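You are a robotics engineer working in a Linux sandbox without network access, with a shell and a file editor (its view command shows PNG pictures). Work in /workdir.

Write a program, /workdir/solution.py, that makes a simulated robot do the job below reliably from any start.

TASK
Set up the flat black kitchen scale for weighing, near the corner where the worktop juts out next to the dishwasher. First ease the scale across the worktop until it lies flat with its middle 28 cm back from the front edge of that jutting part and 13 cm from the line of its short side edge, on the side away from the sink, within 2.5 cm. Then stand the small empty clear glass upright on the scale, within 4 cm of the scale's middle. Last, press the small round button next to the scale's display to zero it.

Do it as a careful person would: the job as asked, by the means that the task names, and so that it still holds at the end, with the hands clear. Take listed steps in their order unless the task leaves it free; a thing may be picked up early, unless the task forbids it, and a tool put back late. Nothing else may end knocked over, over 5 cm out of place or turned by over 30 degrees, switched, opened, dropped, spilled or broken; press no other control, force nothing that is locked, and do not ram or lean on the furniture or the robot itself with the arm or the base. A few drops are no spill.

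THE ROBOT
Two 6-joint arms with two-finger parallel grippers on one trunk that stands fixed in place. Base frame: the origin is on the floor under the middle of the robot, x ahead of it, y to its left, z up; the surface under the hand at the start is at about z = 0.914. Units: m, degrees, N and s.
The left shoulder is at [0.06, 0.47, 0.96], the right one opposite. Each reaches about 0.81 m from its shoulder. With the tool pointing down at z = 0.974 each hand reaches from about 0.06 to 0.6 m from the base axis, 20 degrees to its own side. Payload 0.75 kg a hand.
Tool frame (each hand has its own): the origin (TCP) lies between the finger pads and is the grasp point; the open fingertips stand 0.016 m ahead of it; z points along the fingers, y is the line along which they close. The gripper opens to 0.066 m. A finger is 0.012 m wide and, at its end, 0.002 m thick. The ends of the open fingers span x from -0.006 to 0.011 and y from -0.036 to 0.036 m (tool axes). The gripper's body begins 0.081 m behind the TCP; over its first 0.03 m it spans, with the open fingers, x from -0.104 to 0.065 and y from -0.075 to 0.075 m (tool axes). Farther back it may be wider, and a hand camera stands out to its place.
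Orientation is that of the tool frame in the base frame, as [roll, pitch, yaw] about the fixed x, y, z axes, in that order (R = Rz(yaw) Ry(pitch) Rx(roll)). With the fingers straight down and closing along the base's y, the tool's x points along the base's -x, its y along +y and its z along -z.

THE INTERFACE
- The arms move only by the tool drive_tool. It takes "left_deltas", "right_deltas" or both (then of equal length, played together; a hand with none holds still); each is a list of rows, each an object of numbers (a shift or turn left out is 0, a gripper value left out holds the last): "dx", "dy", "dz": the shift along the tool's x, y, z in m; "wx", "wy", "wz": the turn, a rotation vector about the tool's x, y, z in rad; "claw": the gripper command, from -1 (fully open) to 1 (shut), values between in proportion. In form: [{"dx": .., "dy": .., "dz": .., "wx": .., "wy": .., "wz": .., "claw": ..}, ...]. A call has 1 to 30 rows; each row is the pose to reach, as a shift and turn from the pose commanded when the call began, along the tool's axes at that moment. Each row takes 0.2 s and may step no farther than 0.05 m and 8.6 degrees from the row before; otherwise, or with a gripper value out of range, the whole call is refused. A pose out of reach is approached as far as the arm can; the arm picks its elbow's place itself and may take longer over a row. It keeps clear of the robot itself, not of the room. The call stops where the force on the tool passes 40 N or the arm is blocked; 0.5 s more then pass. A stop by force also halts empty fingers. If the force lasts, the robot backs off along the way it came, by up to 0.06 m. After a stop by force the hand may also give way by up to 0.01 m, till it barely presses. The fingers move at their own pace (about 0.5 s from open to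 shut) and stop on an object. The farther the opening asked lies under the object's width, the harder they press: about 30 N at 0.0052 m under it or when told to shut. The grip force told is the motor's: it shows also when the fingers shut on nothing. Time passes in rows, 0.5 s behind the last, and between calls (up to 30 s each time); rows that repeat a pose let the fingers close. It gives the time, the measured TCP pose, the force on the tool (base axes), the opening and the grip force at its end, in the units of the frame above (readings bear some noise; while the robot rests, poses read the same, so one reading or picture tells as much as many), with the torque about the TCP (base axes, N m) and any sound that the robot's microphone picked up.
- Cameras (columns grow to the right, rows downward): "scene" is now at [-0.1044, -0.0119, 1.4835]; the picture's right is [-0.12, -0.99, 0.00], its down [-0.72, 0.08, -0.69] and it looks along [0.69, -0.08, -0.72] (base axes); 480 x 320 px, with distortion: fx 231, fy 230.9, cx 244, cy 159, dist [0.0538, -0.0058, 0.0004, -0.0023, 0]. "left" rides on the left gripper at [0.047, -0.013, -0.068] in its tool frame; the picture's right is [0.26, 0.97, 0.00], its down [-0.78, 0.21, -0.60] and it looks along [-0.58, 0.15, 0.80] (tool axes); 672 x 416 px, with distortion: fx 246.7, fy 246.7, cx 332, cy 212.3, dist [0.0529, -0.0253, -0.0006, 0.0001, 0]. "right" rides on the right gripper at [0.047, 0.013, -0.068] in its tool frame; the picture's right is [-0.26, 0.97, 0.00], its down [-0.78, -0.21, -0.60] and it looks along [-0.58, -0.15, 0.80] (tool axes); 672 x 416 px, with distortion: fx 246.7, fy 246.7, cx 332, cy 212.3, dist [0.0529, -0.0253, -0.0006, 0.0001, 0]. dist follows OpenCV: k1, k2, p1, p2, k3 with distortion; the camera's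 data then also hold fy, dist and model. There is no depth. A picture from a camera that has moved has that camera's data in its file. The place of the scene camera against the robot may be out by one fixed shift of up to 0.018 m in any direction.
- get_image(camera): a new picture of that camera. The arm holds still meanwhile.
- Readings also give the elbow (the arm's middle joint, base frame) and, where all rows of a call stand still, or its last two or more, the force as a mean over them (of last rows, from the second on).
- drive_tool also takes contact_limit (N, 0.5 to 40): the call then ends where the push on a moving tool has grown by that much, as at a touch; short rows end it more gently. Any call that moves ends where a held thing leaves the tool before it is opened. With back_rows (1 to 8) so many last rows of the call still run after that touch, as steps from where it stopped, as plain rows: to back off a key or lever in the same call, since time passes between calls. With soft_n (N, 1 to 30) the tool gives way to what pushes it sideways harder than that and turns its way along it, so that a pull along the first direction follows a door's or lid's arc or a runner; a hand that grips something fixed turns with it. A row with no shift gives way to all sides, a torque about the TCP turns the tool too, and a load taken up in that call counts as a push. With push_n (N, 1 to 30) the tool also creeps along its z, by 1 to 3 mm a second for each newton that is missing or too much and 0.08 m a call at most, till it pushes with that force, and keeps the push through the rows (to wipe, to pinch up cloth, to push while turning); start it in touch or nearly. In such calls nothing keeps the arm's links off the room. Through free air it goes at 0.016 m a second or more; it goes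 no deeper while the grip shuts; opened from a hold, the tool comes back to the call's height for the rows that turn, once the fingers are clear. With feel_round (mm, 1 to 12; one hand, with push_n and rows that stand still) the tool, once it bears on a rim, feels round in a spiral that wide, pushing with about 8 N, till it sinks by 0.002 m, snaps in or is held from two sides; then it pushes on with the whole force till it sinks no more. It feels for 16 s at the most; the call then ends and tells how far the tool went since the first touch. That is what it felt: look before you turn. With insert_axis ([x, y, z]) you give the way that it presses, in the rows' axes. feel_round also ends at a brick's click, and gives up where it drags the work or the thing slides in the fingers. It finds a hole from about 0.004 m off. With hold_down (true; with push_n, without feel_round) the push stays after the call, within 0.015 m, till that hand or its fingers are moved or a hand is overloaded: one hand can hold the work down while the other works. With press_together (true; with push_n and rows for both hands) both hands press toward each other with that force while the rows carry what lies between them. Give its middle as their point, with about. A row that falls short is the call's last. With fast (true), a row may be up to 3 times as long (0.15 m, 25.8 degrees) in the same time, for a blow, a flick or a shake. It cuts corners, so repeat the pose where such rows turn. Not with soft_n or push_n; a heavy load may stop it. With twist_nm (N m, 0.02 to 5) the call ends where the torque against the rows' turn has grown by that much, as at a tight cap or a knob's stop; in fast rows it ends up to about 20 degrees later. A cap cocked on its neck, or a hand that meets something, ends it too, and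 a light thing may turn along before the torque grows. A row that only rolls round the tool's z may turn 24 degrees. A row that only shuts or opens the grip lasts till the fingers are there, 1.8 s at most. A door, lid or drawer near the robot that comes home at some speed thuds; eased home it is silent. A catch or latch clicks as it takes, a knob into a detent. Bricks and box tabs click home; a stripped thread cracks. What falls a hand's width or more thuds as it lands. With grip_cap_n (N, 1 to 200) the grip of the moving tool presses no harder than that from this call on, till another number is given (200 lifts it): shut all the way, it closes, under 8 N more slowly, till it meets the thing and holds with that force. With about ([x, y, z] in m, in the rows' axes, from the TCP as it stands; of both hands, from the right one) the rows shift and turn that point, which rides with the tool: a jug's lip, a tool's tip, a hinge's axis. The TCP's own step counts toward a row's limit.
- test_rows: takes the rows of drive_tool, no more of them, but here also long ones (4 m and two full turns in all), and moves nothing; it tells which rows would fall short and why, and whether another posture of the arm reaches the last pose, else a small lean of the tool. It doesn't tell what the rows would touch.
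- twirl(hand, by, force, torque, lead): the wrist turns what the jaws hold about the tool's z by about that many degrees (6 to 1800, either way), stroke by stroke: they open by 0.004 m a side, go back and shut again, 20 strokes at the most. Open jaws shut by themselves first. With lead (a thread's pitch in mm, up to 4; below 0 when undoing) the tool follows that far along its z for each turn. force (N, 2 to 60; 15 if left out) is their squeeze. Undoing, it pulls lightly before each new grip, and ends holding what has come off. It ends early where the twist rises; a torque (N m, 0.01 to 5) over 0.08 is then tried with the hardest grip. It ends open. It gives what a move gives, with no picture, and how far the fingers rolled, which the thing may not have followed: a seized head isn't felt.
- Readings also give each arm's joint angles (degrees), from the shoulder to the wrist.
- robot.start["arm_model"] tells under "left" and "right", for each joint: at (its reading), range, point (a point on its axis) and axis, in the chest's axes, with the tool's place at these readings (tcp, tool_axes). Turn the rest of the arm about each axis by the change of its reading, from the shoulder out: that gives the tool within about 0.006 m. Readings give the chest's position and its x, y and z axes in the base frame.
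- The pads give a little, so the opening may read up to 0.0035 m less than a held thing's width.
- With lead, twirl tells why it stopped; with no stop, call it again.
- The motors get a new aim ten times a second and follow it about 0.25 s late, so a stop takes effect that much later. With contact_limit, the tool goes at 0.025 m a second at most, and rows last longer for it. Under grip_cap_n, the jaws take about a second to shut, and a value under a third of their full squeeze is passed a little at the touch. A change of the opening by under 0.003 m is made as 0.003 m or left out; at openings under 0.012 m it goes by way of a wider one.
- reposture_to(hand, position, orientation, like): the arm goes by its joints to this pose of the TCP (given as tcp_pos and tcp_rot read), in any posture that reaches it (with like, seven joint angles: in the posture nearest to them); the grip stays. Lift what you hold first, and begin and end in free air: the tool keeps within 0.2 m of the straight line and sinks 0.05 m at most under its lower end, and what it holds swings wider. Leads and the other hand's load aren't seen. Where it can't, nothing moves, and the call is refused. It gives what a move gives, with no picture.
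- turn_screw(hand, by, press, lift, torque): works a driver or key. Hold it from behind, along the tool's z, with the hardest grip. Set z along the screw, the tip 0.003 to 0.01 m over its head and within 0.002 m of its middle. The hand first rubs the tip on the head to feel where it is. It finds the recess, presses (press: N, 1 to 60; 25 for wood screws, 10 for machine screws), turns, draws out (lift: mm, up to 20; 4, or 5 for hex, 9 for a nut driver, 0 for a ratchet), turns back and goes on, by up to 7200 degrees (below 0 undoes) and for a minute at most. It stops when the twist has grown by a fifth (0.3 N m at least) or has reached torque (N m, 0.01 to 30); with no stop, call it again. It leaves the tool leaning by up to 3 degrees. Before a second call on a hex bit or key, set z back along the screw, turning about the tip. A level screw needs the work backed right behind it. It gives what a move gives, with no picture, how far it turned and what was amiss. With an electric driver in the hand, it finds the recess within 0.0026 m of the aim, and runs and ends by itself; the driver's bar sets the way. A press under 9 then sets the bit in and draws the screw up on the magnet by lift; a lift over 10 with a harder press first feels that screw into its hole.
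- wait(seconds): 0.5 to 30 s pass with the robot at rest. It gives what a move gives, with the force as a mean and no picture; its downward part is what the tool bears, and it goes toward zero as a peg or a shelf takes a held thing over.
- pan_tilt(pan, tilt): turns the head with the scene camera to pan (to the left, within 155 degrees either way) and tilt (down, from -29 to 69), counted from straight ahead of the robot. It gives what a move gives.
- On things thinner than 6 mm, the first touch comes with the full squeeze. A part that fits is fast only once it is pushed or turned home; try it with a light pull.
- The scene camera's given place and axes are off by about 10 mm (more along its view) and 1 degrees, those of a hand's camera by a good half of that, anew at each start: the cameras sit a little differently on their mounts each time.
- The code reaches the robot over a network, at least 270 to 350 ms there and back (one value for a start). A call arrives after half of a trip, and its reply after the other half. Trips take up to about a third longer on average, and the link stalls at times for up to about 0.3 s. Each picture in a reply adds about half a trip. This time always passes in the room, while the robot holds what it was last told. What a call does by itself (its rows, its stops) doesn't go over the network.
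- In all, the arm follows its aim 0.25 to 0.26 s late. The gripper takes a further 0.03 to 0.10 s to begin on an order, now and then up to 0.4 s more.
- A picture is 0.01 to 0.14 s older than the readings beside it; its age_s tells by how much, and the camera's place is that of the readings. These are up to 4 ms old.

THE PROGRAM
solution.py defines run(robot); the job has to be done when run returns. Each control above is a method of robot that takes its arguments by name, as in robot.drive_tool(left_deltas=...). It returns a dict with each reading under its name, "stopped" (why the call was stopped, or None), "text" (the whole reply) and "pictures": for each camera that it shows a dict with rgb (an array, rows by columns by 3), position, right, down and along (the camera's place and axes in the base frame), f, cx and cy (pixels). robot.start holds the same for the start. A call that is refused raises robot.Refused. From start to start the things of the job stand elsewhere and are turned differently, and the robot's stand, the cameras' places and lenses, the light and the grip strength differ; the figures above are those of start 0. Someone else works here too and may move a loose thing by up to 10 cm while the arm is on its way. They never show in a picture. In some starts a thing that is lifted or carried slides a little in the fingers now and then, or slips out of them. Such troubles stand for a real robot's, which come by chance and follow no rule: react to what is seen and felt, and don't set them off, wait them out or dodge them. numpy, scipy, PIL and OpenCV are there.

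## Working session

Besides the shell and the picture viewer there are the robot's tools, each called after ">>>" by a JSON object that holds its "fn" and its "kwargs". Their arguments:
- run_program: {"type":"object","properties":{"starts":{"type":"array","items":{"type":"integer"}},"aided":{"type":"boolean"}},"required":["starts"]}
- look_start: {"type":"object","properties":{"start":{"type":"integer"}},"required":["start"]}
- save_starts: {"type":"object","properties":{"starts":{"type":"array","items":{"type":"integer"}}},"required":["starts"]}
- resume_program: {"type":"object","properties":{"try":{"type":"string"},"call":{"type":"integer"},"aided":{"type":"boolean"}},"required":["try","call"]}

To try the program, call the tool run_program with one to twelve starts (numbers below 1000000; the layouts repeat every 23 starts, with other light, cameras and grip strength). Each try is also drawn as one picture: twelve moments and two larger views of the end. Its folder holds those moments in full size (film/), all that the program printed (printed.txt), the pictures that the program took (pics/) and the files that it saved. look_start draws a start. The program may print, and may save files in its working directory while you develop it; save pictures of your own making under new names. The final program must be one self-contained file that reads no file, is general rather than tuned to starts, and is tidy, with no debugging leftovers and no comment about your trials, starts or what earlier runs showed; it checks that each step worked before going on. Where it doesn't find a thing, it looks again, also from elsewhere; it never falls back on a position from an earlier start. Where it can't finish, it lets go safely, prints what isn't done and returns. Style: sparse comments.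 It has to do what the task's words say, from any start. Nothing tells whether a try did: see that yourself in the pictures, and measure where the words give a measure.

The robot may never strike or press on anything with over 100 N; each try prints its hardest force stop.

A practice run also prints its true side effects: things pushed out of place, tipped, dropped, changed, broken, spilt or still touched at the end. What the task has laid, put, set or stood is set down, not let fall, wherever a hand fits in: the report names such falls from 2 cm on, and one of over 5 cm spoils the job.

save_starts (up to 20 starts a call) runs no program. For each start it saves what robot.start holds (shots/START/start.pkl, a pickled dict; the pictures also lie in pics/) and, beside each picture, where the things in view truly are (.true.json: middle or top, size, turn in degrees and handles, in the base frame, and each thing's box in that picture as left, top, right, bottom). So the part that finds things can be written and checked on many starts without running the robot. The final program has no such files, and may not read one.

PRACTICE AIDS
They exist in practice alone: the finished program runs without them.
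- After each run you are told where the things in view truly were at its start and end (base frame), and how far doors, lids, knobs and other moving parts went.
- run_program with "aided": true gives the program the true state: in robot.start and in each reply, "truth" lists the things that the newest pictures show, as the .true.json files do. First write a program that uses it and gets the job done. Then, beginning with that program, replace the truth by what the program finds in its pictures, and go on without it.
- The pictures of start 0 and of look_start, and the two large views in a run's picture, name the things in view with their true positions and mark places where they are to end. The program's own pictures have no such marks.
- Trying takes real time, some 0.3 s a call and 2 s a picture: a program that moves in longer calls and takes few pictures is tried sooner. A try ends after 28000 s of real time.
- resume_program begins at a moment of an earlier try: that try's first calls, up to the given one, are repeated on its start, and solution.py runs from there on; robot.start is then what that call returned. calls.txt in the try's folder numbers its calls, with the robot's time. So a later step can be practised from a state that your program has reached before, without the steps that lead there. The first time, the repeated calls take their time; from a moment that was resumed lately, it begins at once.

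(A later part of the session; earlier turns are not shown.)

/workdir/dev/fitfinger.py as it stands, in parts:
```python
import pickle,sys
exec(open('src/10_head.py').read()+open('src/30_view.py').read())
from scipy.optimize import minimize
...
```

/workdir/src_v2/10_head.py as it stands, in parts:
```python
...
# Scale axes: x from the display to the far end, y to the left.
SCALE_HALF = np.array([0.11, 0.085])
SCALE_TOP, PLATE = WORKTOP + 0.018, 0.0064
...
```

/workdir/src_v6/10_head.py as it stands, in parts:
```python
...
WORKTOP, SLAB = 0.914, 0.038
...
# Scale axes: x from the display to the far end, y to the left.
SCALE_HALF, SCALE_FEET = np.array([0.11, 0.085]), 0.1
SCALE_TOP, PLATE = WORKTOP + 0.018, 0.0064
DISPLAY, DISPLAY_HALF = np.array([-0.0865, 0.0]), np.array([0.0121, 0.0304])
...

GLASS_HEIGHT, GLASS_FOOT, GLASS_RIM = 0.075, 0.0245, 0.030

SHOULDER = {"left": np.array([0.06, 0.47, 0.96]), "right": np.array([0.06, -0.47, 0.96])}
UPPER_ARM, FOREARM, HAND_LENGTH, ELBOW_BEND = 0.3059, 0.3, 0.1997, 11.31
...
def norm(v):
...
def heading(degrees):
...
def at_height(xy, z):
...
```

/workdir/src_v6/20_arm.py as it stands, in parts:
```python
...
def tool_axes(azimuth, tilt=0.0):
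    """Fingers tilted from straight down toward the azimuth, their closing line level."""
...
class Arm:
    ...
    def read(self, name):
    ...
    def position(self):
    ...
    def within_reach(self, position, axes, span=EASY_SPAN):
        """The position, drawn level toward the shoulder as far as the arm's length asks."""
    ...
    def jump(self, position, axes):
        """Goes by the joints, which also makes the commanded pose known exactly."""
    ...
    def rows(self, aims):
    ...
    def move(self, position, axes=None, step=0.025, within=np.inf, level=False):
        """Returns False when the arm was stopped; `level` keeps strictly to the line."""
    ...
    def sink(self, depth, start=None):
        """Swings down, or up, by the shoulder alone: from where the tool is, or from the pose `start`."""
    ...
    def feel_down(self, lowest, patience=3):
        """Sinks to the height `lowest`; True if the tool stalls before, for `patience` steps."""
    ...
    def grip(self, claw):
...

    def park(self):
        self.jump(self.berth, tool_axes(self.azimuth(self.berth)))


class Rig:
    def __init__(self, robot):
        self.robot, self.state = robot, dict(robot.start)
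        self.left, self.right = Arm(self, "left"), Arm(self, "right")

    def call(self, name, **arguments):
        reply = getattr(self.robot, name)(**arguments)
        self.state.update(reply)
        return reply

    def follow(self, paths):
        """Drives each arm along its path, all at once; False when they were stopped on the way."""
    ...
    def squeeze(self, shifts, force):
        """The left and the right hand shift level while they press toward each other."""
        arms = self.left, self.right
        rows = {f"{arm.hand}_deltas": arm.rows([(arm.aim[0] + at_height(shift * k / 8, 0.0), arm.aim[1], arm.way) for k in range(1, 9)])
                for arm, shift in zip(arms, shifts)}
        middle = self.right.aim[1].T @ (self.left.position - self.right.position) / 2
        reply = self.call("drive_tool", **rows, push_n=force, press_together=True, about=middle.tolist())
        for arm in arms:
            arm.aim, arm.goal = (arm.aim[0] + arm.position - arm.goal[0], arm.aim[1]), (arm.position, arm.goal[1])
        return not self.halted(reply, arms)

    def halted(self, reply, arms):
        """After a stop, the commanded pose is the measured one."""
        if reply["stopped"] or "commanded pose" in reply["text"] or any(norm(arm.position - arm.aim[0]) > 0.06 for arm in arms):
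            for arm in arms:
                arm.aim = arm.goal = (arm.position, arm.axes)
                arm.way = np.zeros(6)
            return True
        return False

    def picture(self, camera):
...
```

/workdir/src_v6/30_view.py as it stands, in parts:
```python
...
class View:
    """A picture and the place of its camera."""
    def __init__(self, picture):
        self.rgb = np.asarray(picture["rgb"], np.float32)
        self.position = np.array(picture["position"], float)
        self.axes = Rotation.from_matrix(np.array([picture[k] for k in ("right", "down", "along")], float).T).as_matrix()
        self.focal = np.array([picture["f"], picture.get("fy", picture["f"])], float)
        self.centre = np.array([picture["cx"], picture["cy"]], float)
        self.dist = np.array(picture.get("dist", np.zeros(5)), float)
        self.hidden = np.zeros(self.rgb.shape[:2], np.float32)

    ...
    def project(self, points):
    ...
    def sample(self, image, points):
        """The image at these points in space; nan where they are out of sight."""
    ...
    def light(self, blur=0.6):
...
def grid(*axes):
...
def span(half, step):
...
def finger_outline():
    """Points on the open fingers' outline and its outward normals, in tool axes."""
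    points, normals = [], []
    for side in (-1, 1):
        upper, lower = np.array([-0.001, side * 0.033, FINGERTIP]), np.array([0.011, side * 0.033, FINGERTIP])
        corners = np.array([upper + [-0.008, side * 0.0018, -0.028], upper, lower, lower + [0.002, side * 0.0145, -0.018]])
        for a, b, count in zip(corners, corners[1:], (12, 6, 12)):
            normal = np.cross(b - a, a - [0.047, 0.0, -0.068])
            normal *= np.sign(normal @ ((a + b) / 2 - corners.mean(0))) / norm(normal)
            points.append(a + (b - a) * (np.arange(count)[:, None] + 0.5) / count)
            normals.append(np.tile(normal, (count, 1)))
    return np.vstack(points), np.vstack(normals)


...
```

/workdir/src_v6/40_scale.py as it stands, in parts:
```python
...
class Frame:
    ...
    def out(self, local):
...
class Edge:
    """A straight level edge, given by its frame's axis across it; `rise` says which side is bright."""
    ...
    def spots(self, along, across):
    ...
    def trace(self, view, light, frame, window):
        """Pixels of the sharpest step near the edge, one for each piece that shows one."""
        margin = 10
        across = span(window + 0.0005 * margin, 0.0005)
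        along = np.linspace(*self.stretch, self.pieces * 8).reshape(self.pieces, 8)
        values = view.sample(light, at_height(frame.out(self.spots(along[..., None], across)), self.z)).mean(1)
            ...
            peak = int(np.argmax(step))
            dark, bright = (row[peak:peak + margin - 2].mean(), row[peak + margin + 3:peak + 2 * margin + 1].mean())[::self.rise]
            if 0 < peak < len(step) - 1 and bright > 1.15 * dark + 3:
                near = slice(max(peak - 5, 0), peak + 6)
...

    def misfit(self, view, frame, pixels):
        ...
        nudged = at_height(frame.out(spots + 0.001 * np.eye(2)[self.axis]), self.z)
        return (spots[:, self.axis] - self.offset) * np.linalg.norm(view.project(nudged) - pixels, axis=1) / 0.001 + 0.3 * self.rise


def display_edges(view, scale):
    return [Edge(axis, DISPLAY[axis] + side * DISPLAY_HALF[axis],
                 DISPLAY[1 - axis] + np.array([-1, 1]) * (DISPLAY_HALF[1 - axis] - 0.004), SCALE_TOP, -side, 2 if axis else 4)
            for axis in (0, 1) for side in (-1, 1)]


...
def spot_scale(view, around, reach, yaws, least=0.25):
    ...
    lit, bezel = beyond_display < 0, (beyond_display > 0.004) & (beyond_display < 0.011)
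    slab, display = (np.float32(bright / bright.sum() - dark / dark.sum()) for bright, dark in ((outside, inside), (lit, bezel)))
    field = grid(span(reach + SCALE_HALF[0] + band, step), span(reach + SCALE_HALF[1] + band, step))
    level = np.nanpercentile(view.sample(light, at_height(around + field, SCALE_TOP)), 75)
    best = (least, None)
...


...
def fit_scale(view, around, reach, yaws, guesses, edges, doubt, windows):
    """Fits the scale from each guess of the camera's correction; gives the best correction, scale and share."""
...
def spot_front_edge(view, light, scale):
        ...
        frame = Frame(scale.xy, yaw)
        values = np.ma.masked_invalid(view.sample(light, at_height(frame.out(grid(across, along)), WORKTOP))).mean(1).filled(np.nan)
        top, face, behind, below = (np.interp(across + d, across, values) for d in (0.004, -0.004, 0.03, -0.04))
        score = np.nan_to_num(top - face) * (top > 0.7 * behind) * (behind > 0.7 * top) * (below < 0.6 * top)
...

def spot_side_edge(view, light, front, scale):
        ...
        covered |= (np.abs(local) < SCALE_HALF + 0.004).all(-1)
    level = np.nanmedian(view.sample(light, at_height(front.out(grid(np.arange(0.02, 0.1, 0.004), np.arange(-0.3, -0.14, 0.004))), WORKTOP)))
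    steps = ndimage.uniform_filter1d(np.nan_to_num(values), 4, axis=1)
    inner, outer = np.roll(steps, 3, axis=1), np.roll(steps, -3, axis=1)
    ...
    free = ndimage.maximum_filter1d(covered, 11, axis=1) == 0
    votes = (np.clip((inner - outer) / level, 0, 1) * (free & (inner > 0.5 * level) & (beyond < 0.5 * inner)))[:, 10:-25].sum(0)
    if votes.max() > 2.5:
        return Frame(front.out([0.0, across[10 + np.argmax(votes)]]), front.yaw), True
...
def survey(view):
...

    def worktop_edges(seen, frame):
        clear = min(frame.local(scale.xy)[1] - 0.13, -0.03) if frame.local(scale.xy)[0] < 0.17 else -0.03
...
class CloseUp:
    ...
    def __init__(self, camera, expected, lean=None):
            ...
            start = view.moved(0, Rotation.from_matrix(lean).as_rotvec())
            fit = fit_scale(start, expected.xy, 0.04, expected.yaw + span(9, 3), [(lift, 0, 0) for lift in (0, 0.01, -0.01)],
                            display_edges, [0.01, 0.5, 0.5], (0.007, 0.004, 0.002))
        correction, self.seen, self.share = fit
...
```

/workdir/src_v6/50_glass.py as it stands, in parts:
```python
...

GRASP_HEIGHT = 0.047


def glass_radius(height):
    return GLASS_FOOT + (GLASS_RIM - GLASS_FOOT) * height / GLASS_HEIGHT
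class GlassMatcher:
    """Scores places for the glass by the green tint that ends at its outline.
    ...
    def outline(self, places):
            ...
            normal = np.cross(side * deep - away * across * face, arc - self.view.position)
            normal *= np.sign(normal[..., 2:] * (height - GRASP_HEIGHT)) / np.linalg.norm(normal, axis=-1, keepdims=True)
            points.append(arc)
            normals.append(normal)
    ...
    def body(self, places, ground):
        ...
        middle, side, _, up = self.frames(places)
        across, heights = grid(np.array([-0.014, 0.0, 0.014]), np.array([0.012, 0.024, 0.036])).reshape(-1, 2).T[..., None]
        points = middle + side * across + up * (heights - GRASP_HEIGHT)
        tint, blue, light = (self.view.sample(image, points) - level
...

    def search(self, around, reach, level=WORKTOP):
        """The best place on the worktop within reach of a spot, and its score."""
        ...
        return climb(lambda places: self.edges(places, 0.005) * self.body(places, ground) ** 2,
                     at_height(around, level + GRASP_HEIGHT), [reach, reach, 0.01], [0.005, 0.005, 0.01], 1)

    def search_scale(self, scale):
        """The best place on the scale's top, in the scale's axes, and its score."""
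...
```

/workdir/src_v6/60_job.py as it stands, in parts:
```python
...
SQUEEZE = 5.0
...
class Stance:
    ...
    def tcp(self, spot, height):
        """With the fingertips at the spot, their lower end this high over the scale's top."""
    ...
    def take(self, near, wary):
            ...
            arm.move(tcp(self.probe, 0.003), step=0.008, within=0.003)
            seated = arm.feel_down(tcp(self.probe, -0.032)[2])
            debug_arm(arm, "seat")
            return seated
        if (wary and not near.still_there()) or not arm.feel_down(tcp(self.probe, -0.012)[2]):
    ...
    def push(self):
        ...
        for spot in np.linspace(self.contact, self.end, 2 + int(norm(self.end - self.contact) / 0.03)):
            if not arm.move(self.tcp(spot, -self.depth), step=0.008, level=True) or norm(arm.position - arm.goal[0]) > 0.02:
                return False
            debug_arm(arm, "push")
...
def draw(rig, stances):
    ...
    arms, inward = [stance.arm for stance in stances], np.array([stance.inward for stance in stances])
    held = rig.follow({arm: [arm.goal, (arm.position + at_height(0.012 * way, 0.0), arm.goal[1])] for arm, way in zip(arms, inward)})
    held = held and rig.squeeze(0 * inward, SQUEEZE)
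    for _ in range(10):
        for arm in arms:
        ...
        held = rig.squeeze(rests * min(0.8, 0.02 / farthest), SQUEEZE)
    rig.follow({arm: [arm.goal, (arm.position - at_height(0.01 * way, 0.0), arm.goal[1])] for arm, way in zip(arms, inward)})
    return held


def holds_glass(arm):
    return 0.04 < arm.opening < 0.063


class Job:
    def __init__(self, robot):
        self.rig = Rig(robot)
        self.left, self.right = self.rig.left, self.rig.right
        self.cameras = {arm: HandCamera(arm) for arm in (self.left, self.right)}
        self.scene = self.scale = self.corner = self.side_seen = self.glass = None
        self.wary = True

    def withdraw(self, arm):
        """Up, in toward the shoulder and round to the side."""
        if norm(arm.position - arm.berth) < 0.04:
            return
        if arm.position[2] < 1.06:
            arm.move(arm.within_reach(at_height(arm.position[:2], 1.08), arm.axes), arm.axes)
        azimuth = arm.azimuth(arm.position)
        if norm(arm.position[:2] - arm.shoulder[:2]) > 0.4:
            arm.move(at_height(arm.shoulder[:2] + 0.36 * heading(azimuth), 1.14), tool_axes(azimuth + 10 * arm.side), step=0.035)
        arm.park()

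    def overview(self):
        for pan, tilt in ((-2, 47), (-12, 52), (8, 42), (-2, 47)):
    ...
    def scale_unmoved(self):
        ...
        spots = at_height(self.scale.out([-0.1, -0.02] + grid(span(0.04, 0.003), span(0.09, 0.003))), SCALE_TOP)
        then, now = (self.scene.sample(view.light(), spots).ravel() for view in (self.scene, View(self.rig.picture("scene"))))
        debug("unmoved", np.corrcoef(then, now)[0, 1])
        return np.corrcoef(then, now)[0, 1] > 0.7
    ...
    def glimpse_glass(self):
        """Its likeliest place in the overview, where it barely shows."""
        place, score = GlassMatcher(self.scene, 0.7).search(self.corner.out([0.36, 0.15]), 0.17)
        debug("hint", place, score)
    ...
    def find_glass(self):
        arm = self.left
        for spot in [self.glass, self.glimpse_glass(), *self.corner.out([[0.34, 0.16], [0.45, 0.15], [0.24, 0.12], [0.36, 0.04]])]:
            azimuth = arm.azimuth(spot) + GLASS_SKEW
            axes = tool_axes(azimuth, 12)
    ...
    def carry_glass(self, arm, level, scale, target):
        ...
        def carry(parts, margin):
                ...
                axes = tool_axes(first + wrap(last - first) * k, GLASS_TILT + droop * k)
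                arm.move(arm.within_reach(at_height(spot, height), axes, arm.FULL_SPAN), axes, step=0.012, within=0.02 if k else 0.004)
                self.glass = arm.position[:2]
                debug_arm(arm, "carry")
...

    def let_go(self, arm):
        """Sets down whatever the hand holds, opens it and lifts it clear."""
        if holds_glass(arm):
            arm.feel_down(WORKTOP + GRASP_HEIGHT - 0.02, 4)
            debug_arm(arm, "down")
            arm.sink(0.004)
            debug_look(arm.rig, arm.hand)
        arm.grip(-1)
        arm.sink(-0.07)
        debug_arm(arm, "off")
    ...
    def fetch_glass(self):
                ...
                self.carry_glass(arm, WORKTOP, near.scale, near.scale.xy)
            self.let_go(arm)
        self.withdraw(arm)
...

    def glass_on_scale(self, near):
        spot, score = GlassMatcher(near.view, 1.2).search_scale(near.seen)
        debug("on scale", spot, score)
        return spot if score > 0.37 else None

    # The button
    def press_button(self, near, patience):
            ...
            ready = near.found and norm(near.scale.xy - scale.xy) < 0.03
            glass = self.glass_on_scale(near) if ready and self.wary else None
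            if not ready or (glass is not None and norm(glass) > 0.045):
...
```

```bash
cd /workdir/fin
python3 - <<'E'
def edit(f,pairs):
    s=open(f).read()
    for a,b in pairs:
        assert s.count(a)==1,(f,a,s.count(a))
        s=s.replace(a,b)
    open(f,'w').write(s)
edit('10_head.py',[("SCALE_HALF, SCALE_FEET = np.array([0.11, 0.085]), 0.1","SCALE_HALF = np.array([0.11, 0.085])"),
("GLASS_HEIGHT, GLASS_FOOT, GLASS_RIM = 0.075, 0.0245, 0.030\n","GLASS_HEIGHT, GLASS_FOOT, GLASS_RIM = 0.075, 0.0245, 0.030\nGRASP_HEIGHT = 0.047\n")])
edit('20_arm.py',[
('''        rows = {f"{arm.hand}_deltas": arm.rows([(arm.aim[0] + at_height(shift * k / 8, 0.0), arm.aim[1], arm.way) for k in range(1, 9)])
                for arm, shift in zip(arms, shifts)}
''','''        rows = {}
        for arm, shift in zip(arms, shifts):
            aims = [(arm.aim[0] + at_height(shift * k / 8, 0.0), arm.aim[1], arm.way) for k in range(1, 9)]
            rows[f"{arm.hand}_deltas"] = arm.rows(aims)
'''),
('''    def halted(self, reply, arms):
        """After a stop, the commanded pose is the measured one."""
        if reply["stopped"] or "commanded pose" in reply["text"] or any(norm(arm.position - arm.aim[0]) > 0.06 for arm in arms):
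''','''    @staticmethod
    def halted(reply, arms):
        """After a stop, the commanded pose is the measured one."""
        astray = any(norm(arm.position - arm.aim[0]) > 0.06 for arm in arms)
        if reply["stopped"] or "commanded pose" in reply["text"] or astray:
'''),
('''    def park(self):
        self.jump(self.berth, tool_axes(self.azimuth(self.berth)))
''','''    def park(self):
        self.jump(self.berth, tool_axes(self.azimuth(self.berth)))

    def withdraw(self):
        """Up, in toward the shoulder and round to the side."""
        if norm(self.position - self.berth) < 0.04:
            return
        if self.position[2] < 1.06:
            self.move(self.within_reach(at_height(self.position[:2], 1.08), self.axes), self.axes)
        azimuth = self.azimuth(self.position)
        if norm(self.position[:2] - self.shoulder[:2]) > 0.4:
            nearer = at_height(self.shoulder[:2] + 0.36 * heading(azimuth), 1.14)
            self.move(nearer, tool_axes(azimuth + 10 * self.side), step=0.035)
        self.park()
'''),
])
edit('30_view.py',[
('''        self.axes = Rotation.from_matrix(np.array([picture[k] for k in ("right", "down", "along")], float).T).as_matrix()
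''','''        axes = np.array([picture[k] for k in ("right", "down", "along")], float).T
        self.axes = Rotation.from_matrix(axes).as_matrix()
'''),
('''        corners = np.array([upper + [-0.008, side * 0.0018, -0.028], upper, lower, lower + [0.002, side * 0.0145, -0.018]])
''','''        corners = np.array([upper + [-0.008, side * 0.0018, -0.028], upper,
                            lower, lower + [0.002, side * 0.0145, -0.018]])
''')])
edit('40_scale.py',[
('''            dark, bright = (row[peak:peak + margin - 2].mean(), row[peak + margin + 3:peak + 2 * margin + 1].mean())[::self.rise]
''','''            flanks = row[peak:peak + margin - 2].mean(), row[peak + margin + 3:peak + 2 * margin + 1].mean()
            dark, bright = flanks[::self.rise]
'''),
('''        return (spots[:, self.axis] - self.offset) * np.linalg.norm(view.project(nudged) - pixels, axis=1) / 0.001 + 0.3 * self.rise
''','''        per_metre = np.linalg.norm(view.project(nudged) - pixels, axis=1) / 0.001
        return (spots[:, self.axis] - self.offset) * per_metre + 0.3 * self.rise
'''),
('''def display_edges(view, scale):
    return [Edge(axis, DISPLAY[axis] + side * DISPLAY_HALF[axis],
                 DISPLAY[1 - axis] + np.array([-1, 1]) * (DISPLAY_HALF[1 - axis] - 0.004), SCALE_TOP, -side, 2 if axis else 4)
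''','''def display_edges(_view, _scale):
    return [Edge(axis, DISPLAY[axis] + side * DISPLAY_HALF[axis],
                 DISPLAY[1 - axis] + np.array([-1, 1]) * (DISPLAY_HALF[1 - axis] - 0.004),
                 SCALE_TOP, -side, 2 if axis else 4)
'''),
('''    slab, display = (np.float32(bright / bright.sum() - dark / dark.sum()) for bright, dark in ((outside, inside), (lit, bezel)))
''','''    slab, display = (np.float32(bright / bright.sum() - dark / dark.sum())
                     for bright, dark in ((outside, inside), (lit, bezel)))
'''),
('''        values = np.ma.masked_invalid(view.sample(light, at_height(frame.out(grid(across, along)), WORKTOP))).mean(1).filled(np.nan)
''','''        values = view.sample(light, at_height(frame.out(grid(across, along)), WORKTOP))
        values = np.ma.masked_invalid(values).mean(1).filled(np.nan)
'''),
('''    level = np.nanmedian(view.sample(light, at_height(front.out(grid(np.arange(0.02, 0.1, 0.004), np.arange(-0.3, -0.14, 0.004))), WORKTOP)))
''','''    bare = front.out(grid(np.arange(0.02, 0.1, 0.004), np.arange(-0.3, -0.14, 0.004)))
    level = np.nanmedian(view.sample(light, at_height(bare, WORKTOP)))
'''),
('''    votes = (np.clip((inner - outer) / level, 0, 1) * (free & (inner > 0.5 * level) & (beyond < 0.5 * inner)))[:, 10:-25].sum(0)
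''','''    likely = free & (inner > 0.5 * level) & (beyond < 0.5 * inner)
    votes = (np.clip((inner - outer) / level, 0, 1) * likely)[:, 10:-25].sum(0)
'''),
('''    def worktop_edges(seen, frame):''','''    def worktop_edges(_view, frame):'''),
('''            fit = fit_scale(start, expected.xy, 0.04, expected.yaw + span(9, 3), [(lift, 0, 0) for lift in (0, 0.01, -0.01)],
''','''            guesses = [(lift, 0, 0) for lift in (0, 0.01, -0.01)]
            fit = fit_scale(start, expected.xy, 0.04, expected.yaw + span(9, 3), guesses,
'''),
])
edit('50_glass.py',[
("GRASP_HEIGHT = 0.047\n\n\n",""),
('''            normal *= np.sign(normal[..., 2:] * (height - GRASP_HEIGHT)) / np.linalg.norm(normal, axis=-1, keepdims=True)
''','''            normal /= np.linalg.norm(normal, axis=-1, keepdims=True)
            normal *= np.sign(normal[..., 2:] * (height - GRASP_HEIGHT))
'''),
('''        across, heights = grid(np.array([-0.014, 0.0, 0.014]), np.array([0.012, 0.024, 0.036])).reshape(-1, 2).T[..., None]
''','''        across, heights = grid([-0.014, 0.0, 0.014], [0.012, 0.024, 0.036]).reshape(-1, 2).T[..., None]
'''),
("def search(self, around, reach, level=WORKTOP):","def search(self, around, reach):"),
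("at_height(around, level + GRASP_HEIGHT)","at_height(around, WORKTOP + GRASP_HEIGHT)"),
])
s=open('50_glass.py').read().rstrip('\n')+'\n\n\n'; open('50_glass.py','w').write(s)
edit('60_job.py',[
('''            seated = arm.feel_down(tcp(self.probe, -0.032)[2])
            return seated
''','''            return arm.feel_down(tcp(self.probe, -0.032)[2])
'''),
('''            if not arm.move(self.tcp(spot, -self.depth), step=0.008, level=True) or norm(arm.position - arm.goal[0]) > 0.02:
''','''            moved = arm.move(self.tcp(spot, -self.depth), step=0.008, level=True)
            if not moved or norm(arm.position - arm.goal[0]) > 0.02:
'''),
('''    held = rig.follow({arm: [arm.goal, (arm.position + at_height(0.012 * way, 0.0), arm.goal[1])] for arm, way in zip(arms, inward)})
    held = held and rig.squeeze(0 * inward, SQUEEZE)
''','''
    def close_in(distance):
        return rig.follow({arm: [arm.goal, (arm.position + at_height(distance * way, 0.0), arm.goal[1])]
                           for arm, way in zip(arms, inward)})

    held = close_in(0.012) and rig.squeeze(0 * inward, SQUEEZE)
'''),
('''    rig.follow({arm: [arm.goal, (arm.position - at_height(0.01 * way, 0.0), arm.goal[1])] for arm, way in zip(arms, inward)})
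''','''    close_in(-0.01)
'''),
('''    def withdraw(self, arm):
        """Up, in toward the shoulder and round to the side."""
        if norm(arm.position - arm.berth) < 0.04:
            return
        if arm.position[2] < 1.06:
            arm.move(arm.within_reach(at_height(arm.position[:2], 1.08), arm.axes), arm.axes)
        azimuth = arm.azimuth(arm.position)
        if norm(arm.position[:2] - arm.shoulder[:2]) > 0.4:
            arm.move(at_height(arm.shoulder[:2] + 0.36 * heading(azimuth), 1.14), tool_axes(azimuth + 10 * arm.side), step=0.035)
        arm.park()

''',''),
('''        then, now = (self.scene.sample(view.light(), spots).ravel() for view in (self.scene, View(self.rig.picture("scene"))))
''','''        views = self.scene, View(self.rig.picture("scene"))
        then, now = (self.scene.sample(view.light(), spots).ravel() for view in views)
'''),
("place, score = GlassMatcher(self.scene, 0.7)","place, _ = GlassMatcher(self.scene, 0.7)"),
('''        for spot in [self.glass, self.glimpse_glass(), *self.corner.out([[0.34, 0.16], [0.45, 0.15], [0.24, 0.12], [0.36, 0.04]])]:
''','''        sweep = self.corner.out([[0.34, 0.16], [0.45, 0.15], [0.24, 0.12], [0.36, 0.04]])
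        for spot in (self.glass, self.glimpse_glass(), *sweep):
'''),
('''                arm.move(arm.within_reach(at_height(spot, height), axes, arm.FULL_SPAN), axes, step=0.012, within=0.02 if k else 0.004)
''','''                position = arm.within_reach(at_height(spot, height), axes, arm.FULL_SPAN)
                arm.move(position, axes, step=0.012, within=0.02 if k else 0.004)
'''),
('''    def let_go(self, arm):
        """Sets down whatever the hand holds, opens it and lifts it clear."""
        if holds_glass(arm):
            arm.feel_down(WORKTOP + GRASP_HEIGHT - 0.02, 4)
            arm.sink(0.004)
        arm.grip(-1)
        arm.sink(-0.07)

''',''),
('''    return 0.04 < arm.opening < 0.063
''','''    return 0.04 < arm.opening < 0.063


def let_go(arm):
    """Sets down whatever the hand holds, opens it and lifts it clear."""
    if holds_glass(arm):
        arm.feel_down(WORKTOP + GRASP_HEIGHT - 0.02, 4)
        arm.sink(0.004)
    arm.grip(-1)
    arm.sink(-0.07)
'''),
('''    def glass_on_scale(self, near):
        spot, score = GlassMatcher(near.view, 1.2).search_scale(near.seen)
        return spot if score > 0.37 else None

''',''),
('''def holds_glass(arm):''','''def glass_on_scale(near):
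    """The glass's spot in the scale's axes; None if it does not stand on the scale."""
    spot, score = GlassMatcher(near.view, 1.2).search_scale(near.seen)
    return spot if score > 0.37 else None


def holds_glass(arm):'''),
])
import re
s=open('60_job.py').read()
s=s.replace('self.let_go(','let_go(').replace('self.glass_on_scale(','glass_on_scale(')
s=re.sub(r'self\.withdraw\(([\w.]+)\)',r'\1.withdraw()',s)
s=s.replace('''                    return self.right.withdraw()
''','''                    self.right.withdraw()
                    return
''')
open('60_job.py','w').write(s)
E
cd ..; cat fin/*.py > solution.py; awk 'length>120{print FNR": "$0}' solution.py; python3 -c "import solution"; wc -l solution.py; grep -n '^# ---' -B3 -A2 solution.py; sed -n '/^# -* the job/,$p' solution.py
```

```text
1156 solution.py
51-    return np.concatenate([xy, np.broadcast_to(z, xy.shape[:-1])[..., None]], -1)
52-
53-
54:# ---------------------------------------------------------------- arms
55-
56-def tool_axes(azimuth, tilt=0.0):
--
305-        return self.call("get_image", camera=camera)["pictures"][camera]
306-
307-
308:# ---------------------------------------------------------------- cameras
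309-
310-class View:
--
433-        return view
434-
435-
436:# ---------------------------------------------------------------- seeing the scale and the worktop
437-
438-class Frame:
--
688-        light = self.view.sample(self.view.light(0.4), at_height(self.seen.out(spots), SCALE_TOP))
689-        inked = np.flatnonzero((light < 0.7 * np.percentile(light, 80)).sum(0) > 6)
690-        return len(inked) > 0 and 0.015 < step * np.ptp(inked) < 0.037
691:# ---------------------------------------------------------------- seeing the glass
692-
693-def glass_radius(height):
--
782-        return place + offset[:3] @ basis, offset[3:], fit
783-
784-
785:# ---------------------------------------------------------------- the job
786-
787-GLASS_TILT, GLASS_SKEW = 68.0, 18.0
# ---------------------------------------------------------------- the job

GLASS_TILT, GLASS_SKEW = 68.0, 18.0
SQUEEZE = 5.0
SLIDE_PER_OPENING = 13.0


class Stance:
    """Fingertips beside one side of the scale, to move it by `shift`.

    To push, both open tips bear on the side, which keeps the scale from turning.
    To clamp, the shut tips bear across from those of the other hand, `clamp` short of the side's middle.
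    """

    def __init__(self, arm, scale, shift, clamp, tilt):
        self.arm, self.tilt, self.shut = arm, tilt, clamp is not None
        side = round(-arm.side if self.shut else float(wrap(bearing(shift) - scale.yaw)) / 90)
        self.inward = heading(scale.yaw + 90 * side)
        self.azimuth = bearing(self.inward) - 40 * side * self.shut - np.clip(scale.yaw, -4, 4)
        along, depth, room = turn(self.inward, 90), SCALE_HALF[side % 2], SCALE_HALF[1 - side % 2] - 0.06
        place = clamp * side if self.shut else np.clip(-depth * (shift @ along) / (shift @ self.inward), -room, room)
        self.contact = scale.xy - depth * self.inward + place * along
        self.begin, self.end = self.contact - 0.022 * self.inward, self.contact + shift
        self.probe = self.begin if self.shut else scale.xy - 0.055 * self.inward
        self.axes, self.top = tool_axes(self.azimuth, tilt), SCALE_TOP
        self.depth = 0.009 + 0.006 * heading(tilt)[1]
        self.stretch = max(arm.stretch(self.tcp(spot, 0.0), self.axes) for spot in (self.probe, self.contact, self.end))

    @classmethod
    def easiest(cls, arm, scale, shift, clamp):
        stances = [cls(arm, scale, shift, clamp, tilt) for tilt in range(12, 46 if arm.hand == "left" else 34, 3)]
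        return min(stances, key=lambda stance: max(stance.stretch, 0.545))

    def feasible(self, glass):
        ahead, aside = turn(glass - self.tcp(np.linspace(self.begin, self.end, 4), 0.0)[:, :2], -self.azimuth).T
        in_the_way = (ahead > -0.08 - 0.17 * heading(self.tilt)[1]) & (ahead < 0.04) & (np.abs(aside) < 0.115)
        return self.stretch < (0.585 if self.shut else 0.595) and not in_the_way.any()

    def tcp(self, spot, height):
        """With the fingertips at the spot, their lower end this high over the scale's top."""
        cos, sin = heading(self.tilt)
        lead = (FINGERTIP * sin + 0.001) * heading(self.azimuth)
        return at_height(spot - lead, self.top + height + FINGERTIP * cos + 0.011 * sin)

    def tips(self):
        return (self.arm.position - self.tcp(np.zeros(2), 0.0))[:2]

    def take(self, near, wary):
        """Finds its height by touch and steps down beside the scale; False if things are not as they were seen."""
        arm, tcp = self.arm, self.tcp
        self.axes = axes = near.lean.T @ self.axes
        arm.move(arm.within_reach(tcp(self.probe, 0.1), axes), axes)
        if not arm.move(tcp(self.probe, 0.018), within=0.003):
            return False
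        if self.shut:
            arm.grip(1)
            arm.move(tcp(self.probe, 0.003), step=0.008, within=0.003)
            return arm.feel_down(tcp(self.probe, -0.032)[2])
        if (wary and not near.still_there()) or not arm.feel_down(tcp(self.probe, -0.012)[2]):
            return False
        self.top += arm.position[2] - tcp(self.probe, 0.0)[2]
        arm.move(tcp(self.probe, 0.02), axes)
        free = arm.move(tcp(self.begin, 0.012), within=0.002) and not arm.feel_down(tcp(self.begin, -0.007)[2])
        return free and arm.move(tcp((self.begin + self.contact) / 2, -self.depth), axes, step=0.008, level=True)

    def push(self):
        arm = self.arm
        for spot in np.linspace(self.contact, self.end, 2 + int(norm(self.end - self.contact) / 0.03)):
            moved = arm.move(self.tcp(spot, -self.depth), step=0.008, level=True)
            if not moved or norm(arm.position - arm.goal[0]) > 0.02:
                return False
        return True

    def leave(self):
        self.arm.move(self.arm.position + at_height(-0.008 * self.inward, 0.003), step=0.01, level=True)
        self.arm.move(self.arm.position + 0.035 * UP, step=0.015)
        if self.shut:
            self.arm.grip(-1)


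def draw(rig, stances):
    """Clamps the scale between both hands and takes it along."""
    arms, inward = [stance.arm for stance in stances], np.array([stance.inward for stance in stances])

    def close_in(distance):
        return rig.follow({arm: [arm.goal, (arm.position + at_height(distance * way, 0.0), arm.goal[1])]
                           for arm, way in zip(arms, inward)})

    held = close_in(0.012) and rig.squeeze(0 * inward, SQUEEZE)
    for _ in range(10):
        rests = np.array([stance.end - stance.tips() for stance in stances])
        rests -= inward * np.sum(rests * inward) / 2
        farthest = max(map(norm, rests))
        if farthest < 0.005 or not held:
            break
        held = rig.squeeze(rests * min(0.8, 0.02 / farthest), SQUEEZE)
    close_in(-0.01)
    return held


def glass_on_scale(near):
    """The glass's spot in the scale's axes; None if it does not stand on the scale."""
    spot, score = GlassMatcher(near.view, 1.2).search_scale(near.seen)
    return spot if score > 0.37 else None


def holds_glass(arm):
    return 0.04 < arm.opening < 0.063


def let_go(arm):
    """Sets down whatever the hand holds, opens it and lifts it clear."""
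    if holds_glass(arm):
        arm.feel_down(WORKTOP + GRASP_HEIGHT - 0.02, 4)
        arm.sink(0.004)
    arm.grip(-1)
    arm.sink(-0.07)


class Job:
    def __init__(self, robot):
        self.rig = Rig(robot)
        self.left, self.right = self.rig.left, self.rig.right
        self.cameras = {arm: HandCamera(arm) for arm in (self.left, self.right)}
        self.scene = self.scale = self.corner = self.side_seen = self.glass = None
        self.wary = True

    def overview(self):
        for pan, tilt in ((-2, 47), (-12, 52), (8, 42), (-2, 47)):
            if norm(np.subtract(self.rig.state["head pan, tilt"], (pan, tilt))) > 1.5:
                self.rig.call("pan_tilt", pan=pan, tilt=tilt)
            result = survey(View(self.rig.picture("scene")))
            if result:
                self.scene, self.scale, self.corner, self.side_seen = result
                return
        raise Trouble("the scale or the worktop's corner was not found")

    def look_at_scale(self, arm):
        """From where the whole scale shows below the fingers; None if it is not where the overview had it."""
        azimuth = arm.azimuth(self.scale.xy)
        for skew, back, z in ((-12, 0.17, 1.12), (12, 0.16, 1.16), (-12, 0.13, 1.19)):
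            for tilt in range(15, 55, 3):
                axes = tool_axes(azimuth + skew * arm.side, tilt)
                spot = arm.within_reach(at_height(self.scale.xy - back * heading(azimuth), z), axes)
                if bearing([z - SCALE_TOP, norm(spot[:2] - self.scale.xy)]) < tilt + 13:
                    break
            arm.move(spot, axes, step=0.035)
            near = CloseUp(self.cameras[arm], self.scale)
            if near.found:
                return near if norm(near.scale.xy - self.scale.xy) < 0.06 else None
        return None

    # The scale

    def scale_error(self):
        """What the scale has yet to move, back from the front edge and toward the side edge."""
        return np.array([GOAL_BACK, -GOAL_SIDE]) - self.corner.local(self.scale.xy)

    def scale_unmoved(self):
        """Whether the display's end, which the left hand leaves in view, looks as it did in the overview."""
        spots = at_height(self.scale.out([-0.1, -0.02] + grid(span(0.04, 0.003), span(0.09, 0.003))), SCALE_TOP)
        views = self.scene, View(self.rig.picture("scene"))
        then, now = (self.scene.sample(view.light(), spots).ravel() for view in views)
        return np.corrcoef(then, now)[0, 1] > 0.7

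    def choose_slide(self):
        """A push from the side or the front if that will do, else a clamp: the shift, the clamp and the arms."""
        back, across = self.scale_error()
        leg = back if self.side_seen and back < 0.1 else 0.6 * back
        options = []
        if back > -0.012 and abs(across) > 0.2 * abs(back) + 0.008:
            options.append(((0.0, across), None, [self.left if across < 0 else self.right]))
        if back > 0.005 and abs(across) < 0.38 * back + 0.008:
            options.append(((leg, np.clip(across, -0.38 * leg, 0.38 * leg)), None, [self.right]))
        for clamp in (0.0, 0.025, 0.05, 0.075):
            if clamp > 0.04 or abs(across) > 0.015:
                options.append(((min(back, 0.02), across), clamp, [self.left, self.right]))
        for shift, clamp, arms in options:
            shift = turn(shift, self.corner.yaw)
            if all(Stance.easiest(arm, self.scale, shift, clamp).feasible(self.glass) for arm in arms):
                return shift, clamp, arms
        return None, None, []

    def slide_scale(self):
        """One slide toward the goal; False if none can be made."""
        self.glass = self.glimpse_glass()
        shift, clamp, arms = self.choose_slide()
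        if not arms:
            return False
        before, stances = self.scale, []
        for arm in arms:
            near = self.look_at_scale(arm)
            stances += [Stance.easiest(arm, near.scale, shift, clamp)] if near else []
            slid = near is not None and stances[-1].take(near, self.wary)
            if not slid:
                break
        else:
            slid = stances[0].push() if clamp is None else draw(self.rig, stances)
        for stance in stances:
            stance.leave()
        for arm in arms:
            arm.withdraw()
        self.overview()
        self.wary = slid or norm(self.scale.xy - before.xy) > 0.02
        return True

    # The glass

    def glimpse_glass(self):
        """Its likeliest place in the overview, where it barely shows."""
        place, _ = GlassMatcher(self.scene, 0.7).search(self.corner.out([0.36, 0.15]), 0.17)
        return place[:2]

    def find_glass(self):
        arm = self.left
        sweep = self.corner.out([[0.34, 0.16], [0.45, 0.15], [0.24, 0.12], [0.36, 0.04]])
        for spot in (self.glass, self.glimpse_glass(), *sweep):
            azimuth = arm.azimuth(spot) + GLASS_SKEW
            axes = tool_axes(azimuth, 12)
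            arm.move(arm.within_reach(at_height(spot - 0.15 * heading(azimuth), 1.08), axes), axes, step=0.035)
            place, score = GlassMatcher(self.cameras[arm].look(), 1.2).search(spot, 0.14)
            if score > 0.3:
                return place[:2]
        raise Trouble("the glass was not found standing on the worktop")

    def grasp_glass(self, arm, level):
        """Closes in on the glass, looking again at each step."""
        azimuth = arm.azimuth(self.glass) + GLASS_SKEW * arm.side
        axes, way, height = tool_axes(azimuth, GLASS_TILT), heading(azimuth), level + GRASP_HEIGHT
        place, lean = at_height(self.glass, height), np.zeros(2)
        arm.move(at_height(self.glass - 0.13 * way, height + 0.085), axes)
        for back, above, doubt in ((0.11, 0.035, (0.03, 0.04, 0.018)), (0.07, 0.008, (0.014, 0.02, 0.012)),
                                   (0.045, 0.002, (0.01, 0.015, 0.009)), (0.025, 0.0, (0.008, 0.01, 0.006))):
            arm.move(at_height(place[:2] - back * way, height + above), step=0.012, within=0.0015)
            place, lean, fit = GlassMatcher(self.cameras[arm].look(), 1.5).refine(place, lean, np.array(doubt))
            if fit < 0.25:
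                return False
        height = np.clip(place[2], height - 0.008, height + 0.008) + 0.003
        arm.move(arm.within_reach(at_height(place[:2], height), axes, arm.FULL_SPAN), step=0.008, within=0.002)
        arm.grip(1)
        return holds_glass(arm)

    def carry_glass(self, arm, level, scale, target):
        """Carries it low, and back again if the scale has gone; being tapered, it parts the fingers as it slides."""
        start, openings = arm.position, []
        first, distance = bearing(arm.goal[1][:2, 2]), norm(target - arm.shoulder[:2])
        last = arm.azimuth(target) + (GLASS_SKEW if distance < 0.725 else 3) * arm.side
        droop = np.clip((distance - 0.76) * 150, 0, 5)

        def carry(parts, margin):
            for k in parts:
                if not holds_glass(arm):
                    return False
                openings.append(arm.opening)
                spot = start[:2] + (target - start[:2]) * k
                below = SCALE_TOP if norm(np.maximum(np.abs(scale.local(spot)) - SCALE_HALF, 0)) < margin else WORKTOP
                slid = min(SLIDE_PER_OPENING * (max(openings) - openings[0]), 0.03)
                height = below + (1 - k) * (start[2] - level) + k * (GRASP_HEIGHT + 0.008) + 0.014 + slid
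                axes = tool_axes(first + wrap(last - first) * k, GLASS_TILT + droop * k)
                position = arm.within_reach(at_height(spot, height), axes, arm.FULL_SPAN)
                arm.move(position, axes, step=0.012, within=0.02 if k else 0.004)
                self.glass = arm.position[:2]
            return True

        way = np.linspace(0, 1, 2 + int(norm(target - start[:2]) / 0.04))
        if carry(way, 0.095) and level == WORKTOP and not self.scale_unmoved():
            carry(way[-2::-1], 0.2)

    def fetch_glass(self):
        arm = self.left
        near = self.look_at_scale(arm)
        if near:
            self.glass = self.find_glass()
            if self.grasp_glass(arm, WORKTOP):
                self.carry_glass(arm, WORKTOP, near.scale, near.scale.xy)
            let_go(arm)
        arm.withdraw()

    def centre_glass(self, near, spot):
        """From that spot on the scale, with the right hand, which reaches all of it with ease."""
        arm, self.glass = self.right, near.scale.out(spot)
        if self.grasp_glass(arm, SCALE_TOP):
            self.carry_glass(arm, SCALE_TOP, near.scale, arm.position[:2] - turn(spot, near.scale.yaw))
        let_go(arm)

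    # The button

    def press_button(self, near, patience):
        """False if the scale or the glass turns out to have moved."""
        arm, scale = self.right, near.scale
        axes, tip = tool_axes(scale.yaw + 10, 12), np.array([0.007, 0.0, FINGERTIP])

        def over_button(height):
            return at_height(near.scale.out(BUTTON), SCALE_TOP + height - near.lift) - near.lean @ axes @ tip

        arm.move(arm.within_reach(over_button(0.13), axes), axes)
        for height in (0.05, 0.035):
            arm.move(over_button(height), within=0.002)
            near = CloseUp(self.cameras[arm], near.scale, near.lean)
            ready = near.found and norm(near.scale.xy - scale.xy) < 0.03
            glass = glass_on_scale(near) if ready and self.wary else None
            if not ready or (glass is not None and norm(glass) > 0.045):
                ready = False
                break
        if ready:
            arm.grip(1)
            arm.move(over_button(0.014), within=0.0015)
            arm.feel_down(over_button(-0.012)[2], patience)
        arm.move(arm.within_reach(at_height(arm.position[:2], SCALE_TOP + 0.14), axes), axes)
        arm.grip(-1)
        self.wary = ready
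        return ready

    def work(self):
        """Looks at how things stand and does the first step that is still open, until none is."""
        pushes = lifts = presses = 0
        pressed = False
        self.left.park()
        self.right.park()
        self.cameras[self.right].look()
        self.overview()
        self.glass = self.glimpse_glass()
        for _ in range(30):
            miss = norm(self.scale_error()) if self.side_seen else np.inf
            if miss > (0.013 if pushes < 6 and not lifts else 0.02):
                pushes += 1
                if pushes <= 12 and self.slide_scale():
                    pressed = False
                    continue
                if miss > 0.025:
                    raise Trouble("the scale is not at its place, and the glass and the button are left")
            near = self.look_at_scale(self.right) if lifts else None
            glass = glass_on_scale(near) if near else None
            if glass is not None and norm(glass) < (0.03 if lifts < 3 else 0.038):
                if pressed and near.shows_zero():
                    self.right.withdraw()
                    return
                presses += 1
                if presses > 5:
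                    raise Trouble("the scale is not zeroed")
                pressed = self.press_button(near, 3 if presses < 3 else 4)
            elif near or not lifts:
                lifts, pressed = lifts + 1, False
                if lifts > 6:
                    raise Trouble("the glass does not stand on the scale's middle, and the scale is not zeroed")
                if glass is None:
                    self.right.withdraw()
                    self.fetch_glass()
                else:
                    self.centre_glass(near, glass)
            self.right.withdraw()
            self.overview()
        raise Trouble("the steps kept coming undone")

    def give_up(self):
        for arm in (self.left, self.right):
            if holds_glass(arm):
                let_go(arm)
            arm.withdraw()


def run(robot):
    job = Job(robot)
    try:
        job.work()
        print("Done: the scale lies at its place, the glass stands on it and the display reads zero.")
    except (Trouble, robot.Refused) as trouble:
        print("Not done:", trouble)
        try:
            job.give_up()
        except robot.Refused as refusal:
            print("The arms could not be withdrawn:", refusal)
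```

```bash
cd /workdir; printf '\n\n' >> fin/40_scale.py
python3 - <<'E'
f='fin/60_job.py'; s=open(f).read()
s=s.replace("SQUEEZE = 5.0\nSLIDE_PER_OPENING = 13.0\n","SQUEEZE = 5.0\nSLIDE_PER_OPENING = 13.0  # from the taper of the glass\n")
open(f,'w').write(s)
E
cat fin/*.py > solution.py; python3 -c "import solution"; grep -n '^# ---' -B3 solution.py | cat -s | head -40; grep -nE 'truth|open\(|pickle|debug' solution.py; cp solution.py final_v1.py
```

```text
51-    return np.concatenate([xy, np.broadcast_to(z, xy.shape[:-1])[..., None]], -1)
52-
53-
54:# ---------------------------------------------------------------- arms
--
305-        return self.call("get_image", camera=camera)["pictures"][camera]
306-
307-
308:# ---------------------------------------------------------------- cameras
--
433-        return view
434-
435-
436:# ---------------------------------------------------------------- seeing the scale and the worktop
--
690-        return len(inked) > 0 and 0.015 < step * np.ptp(inked) < 0.037
691-
692-
693:# ---------------------------------------------------------------- seeing the glass
--
784-        return place + offset[:3] @ basis, offset[3:], fit
785-
786-
787:# ---------------------------------------------------------------- the job
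```

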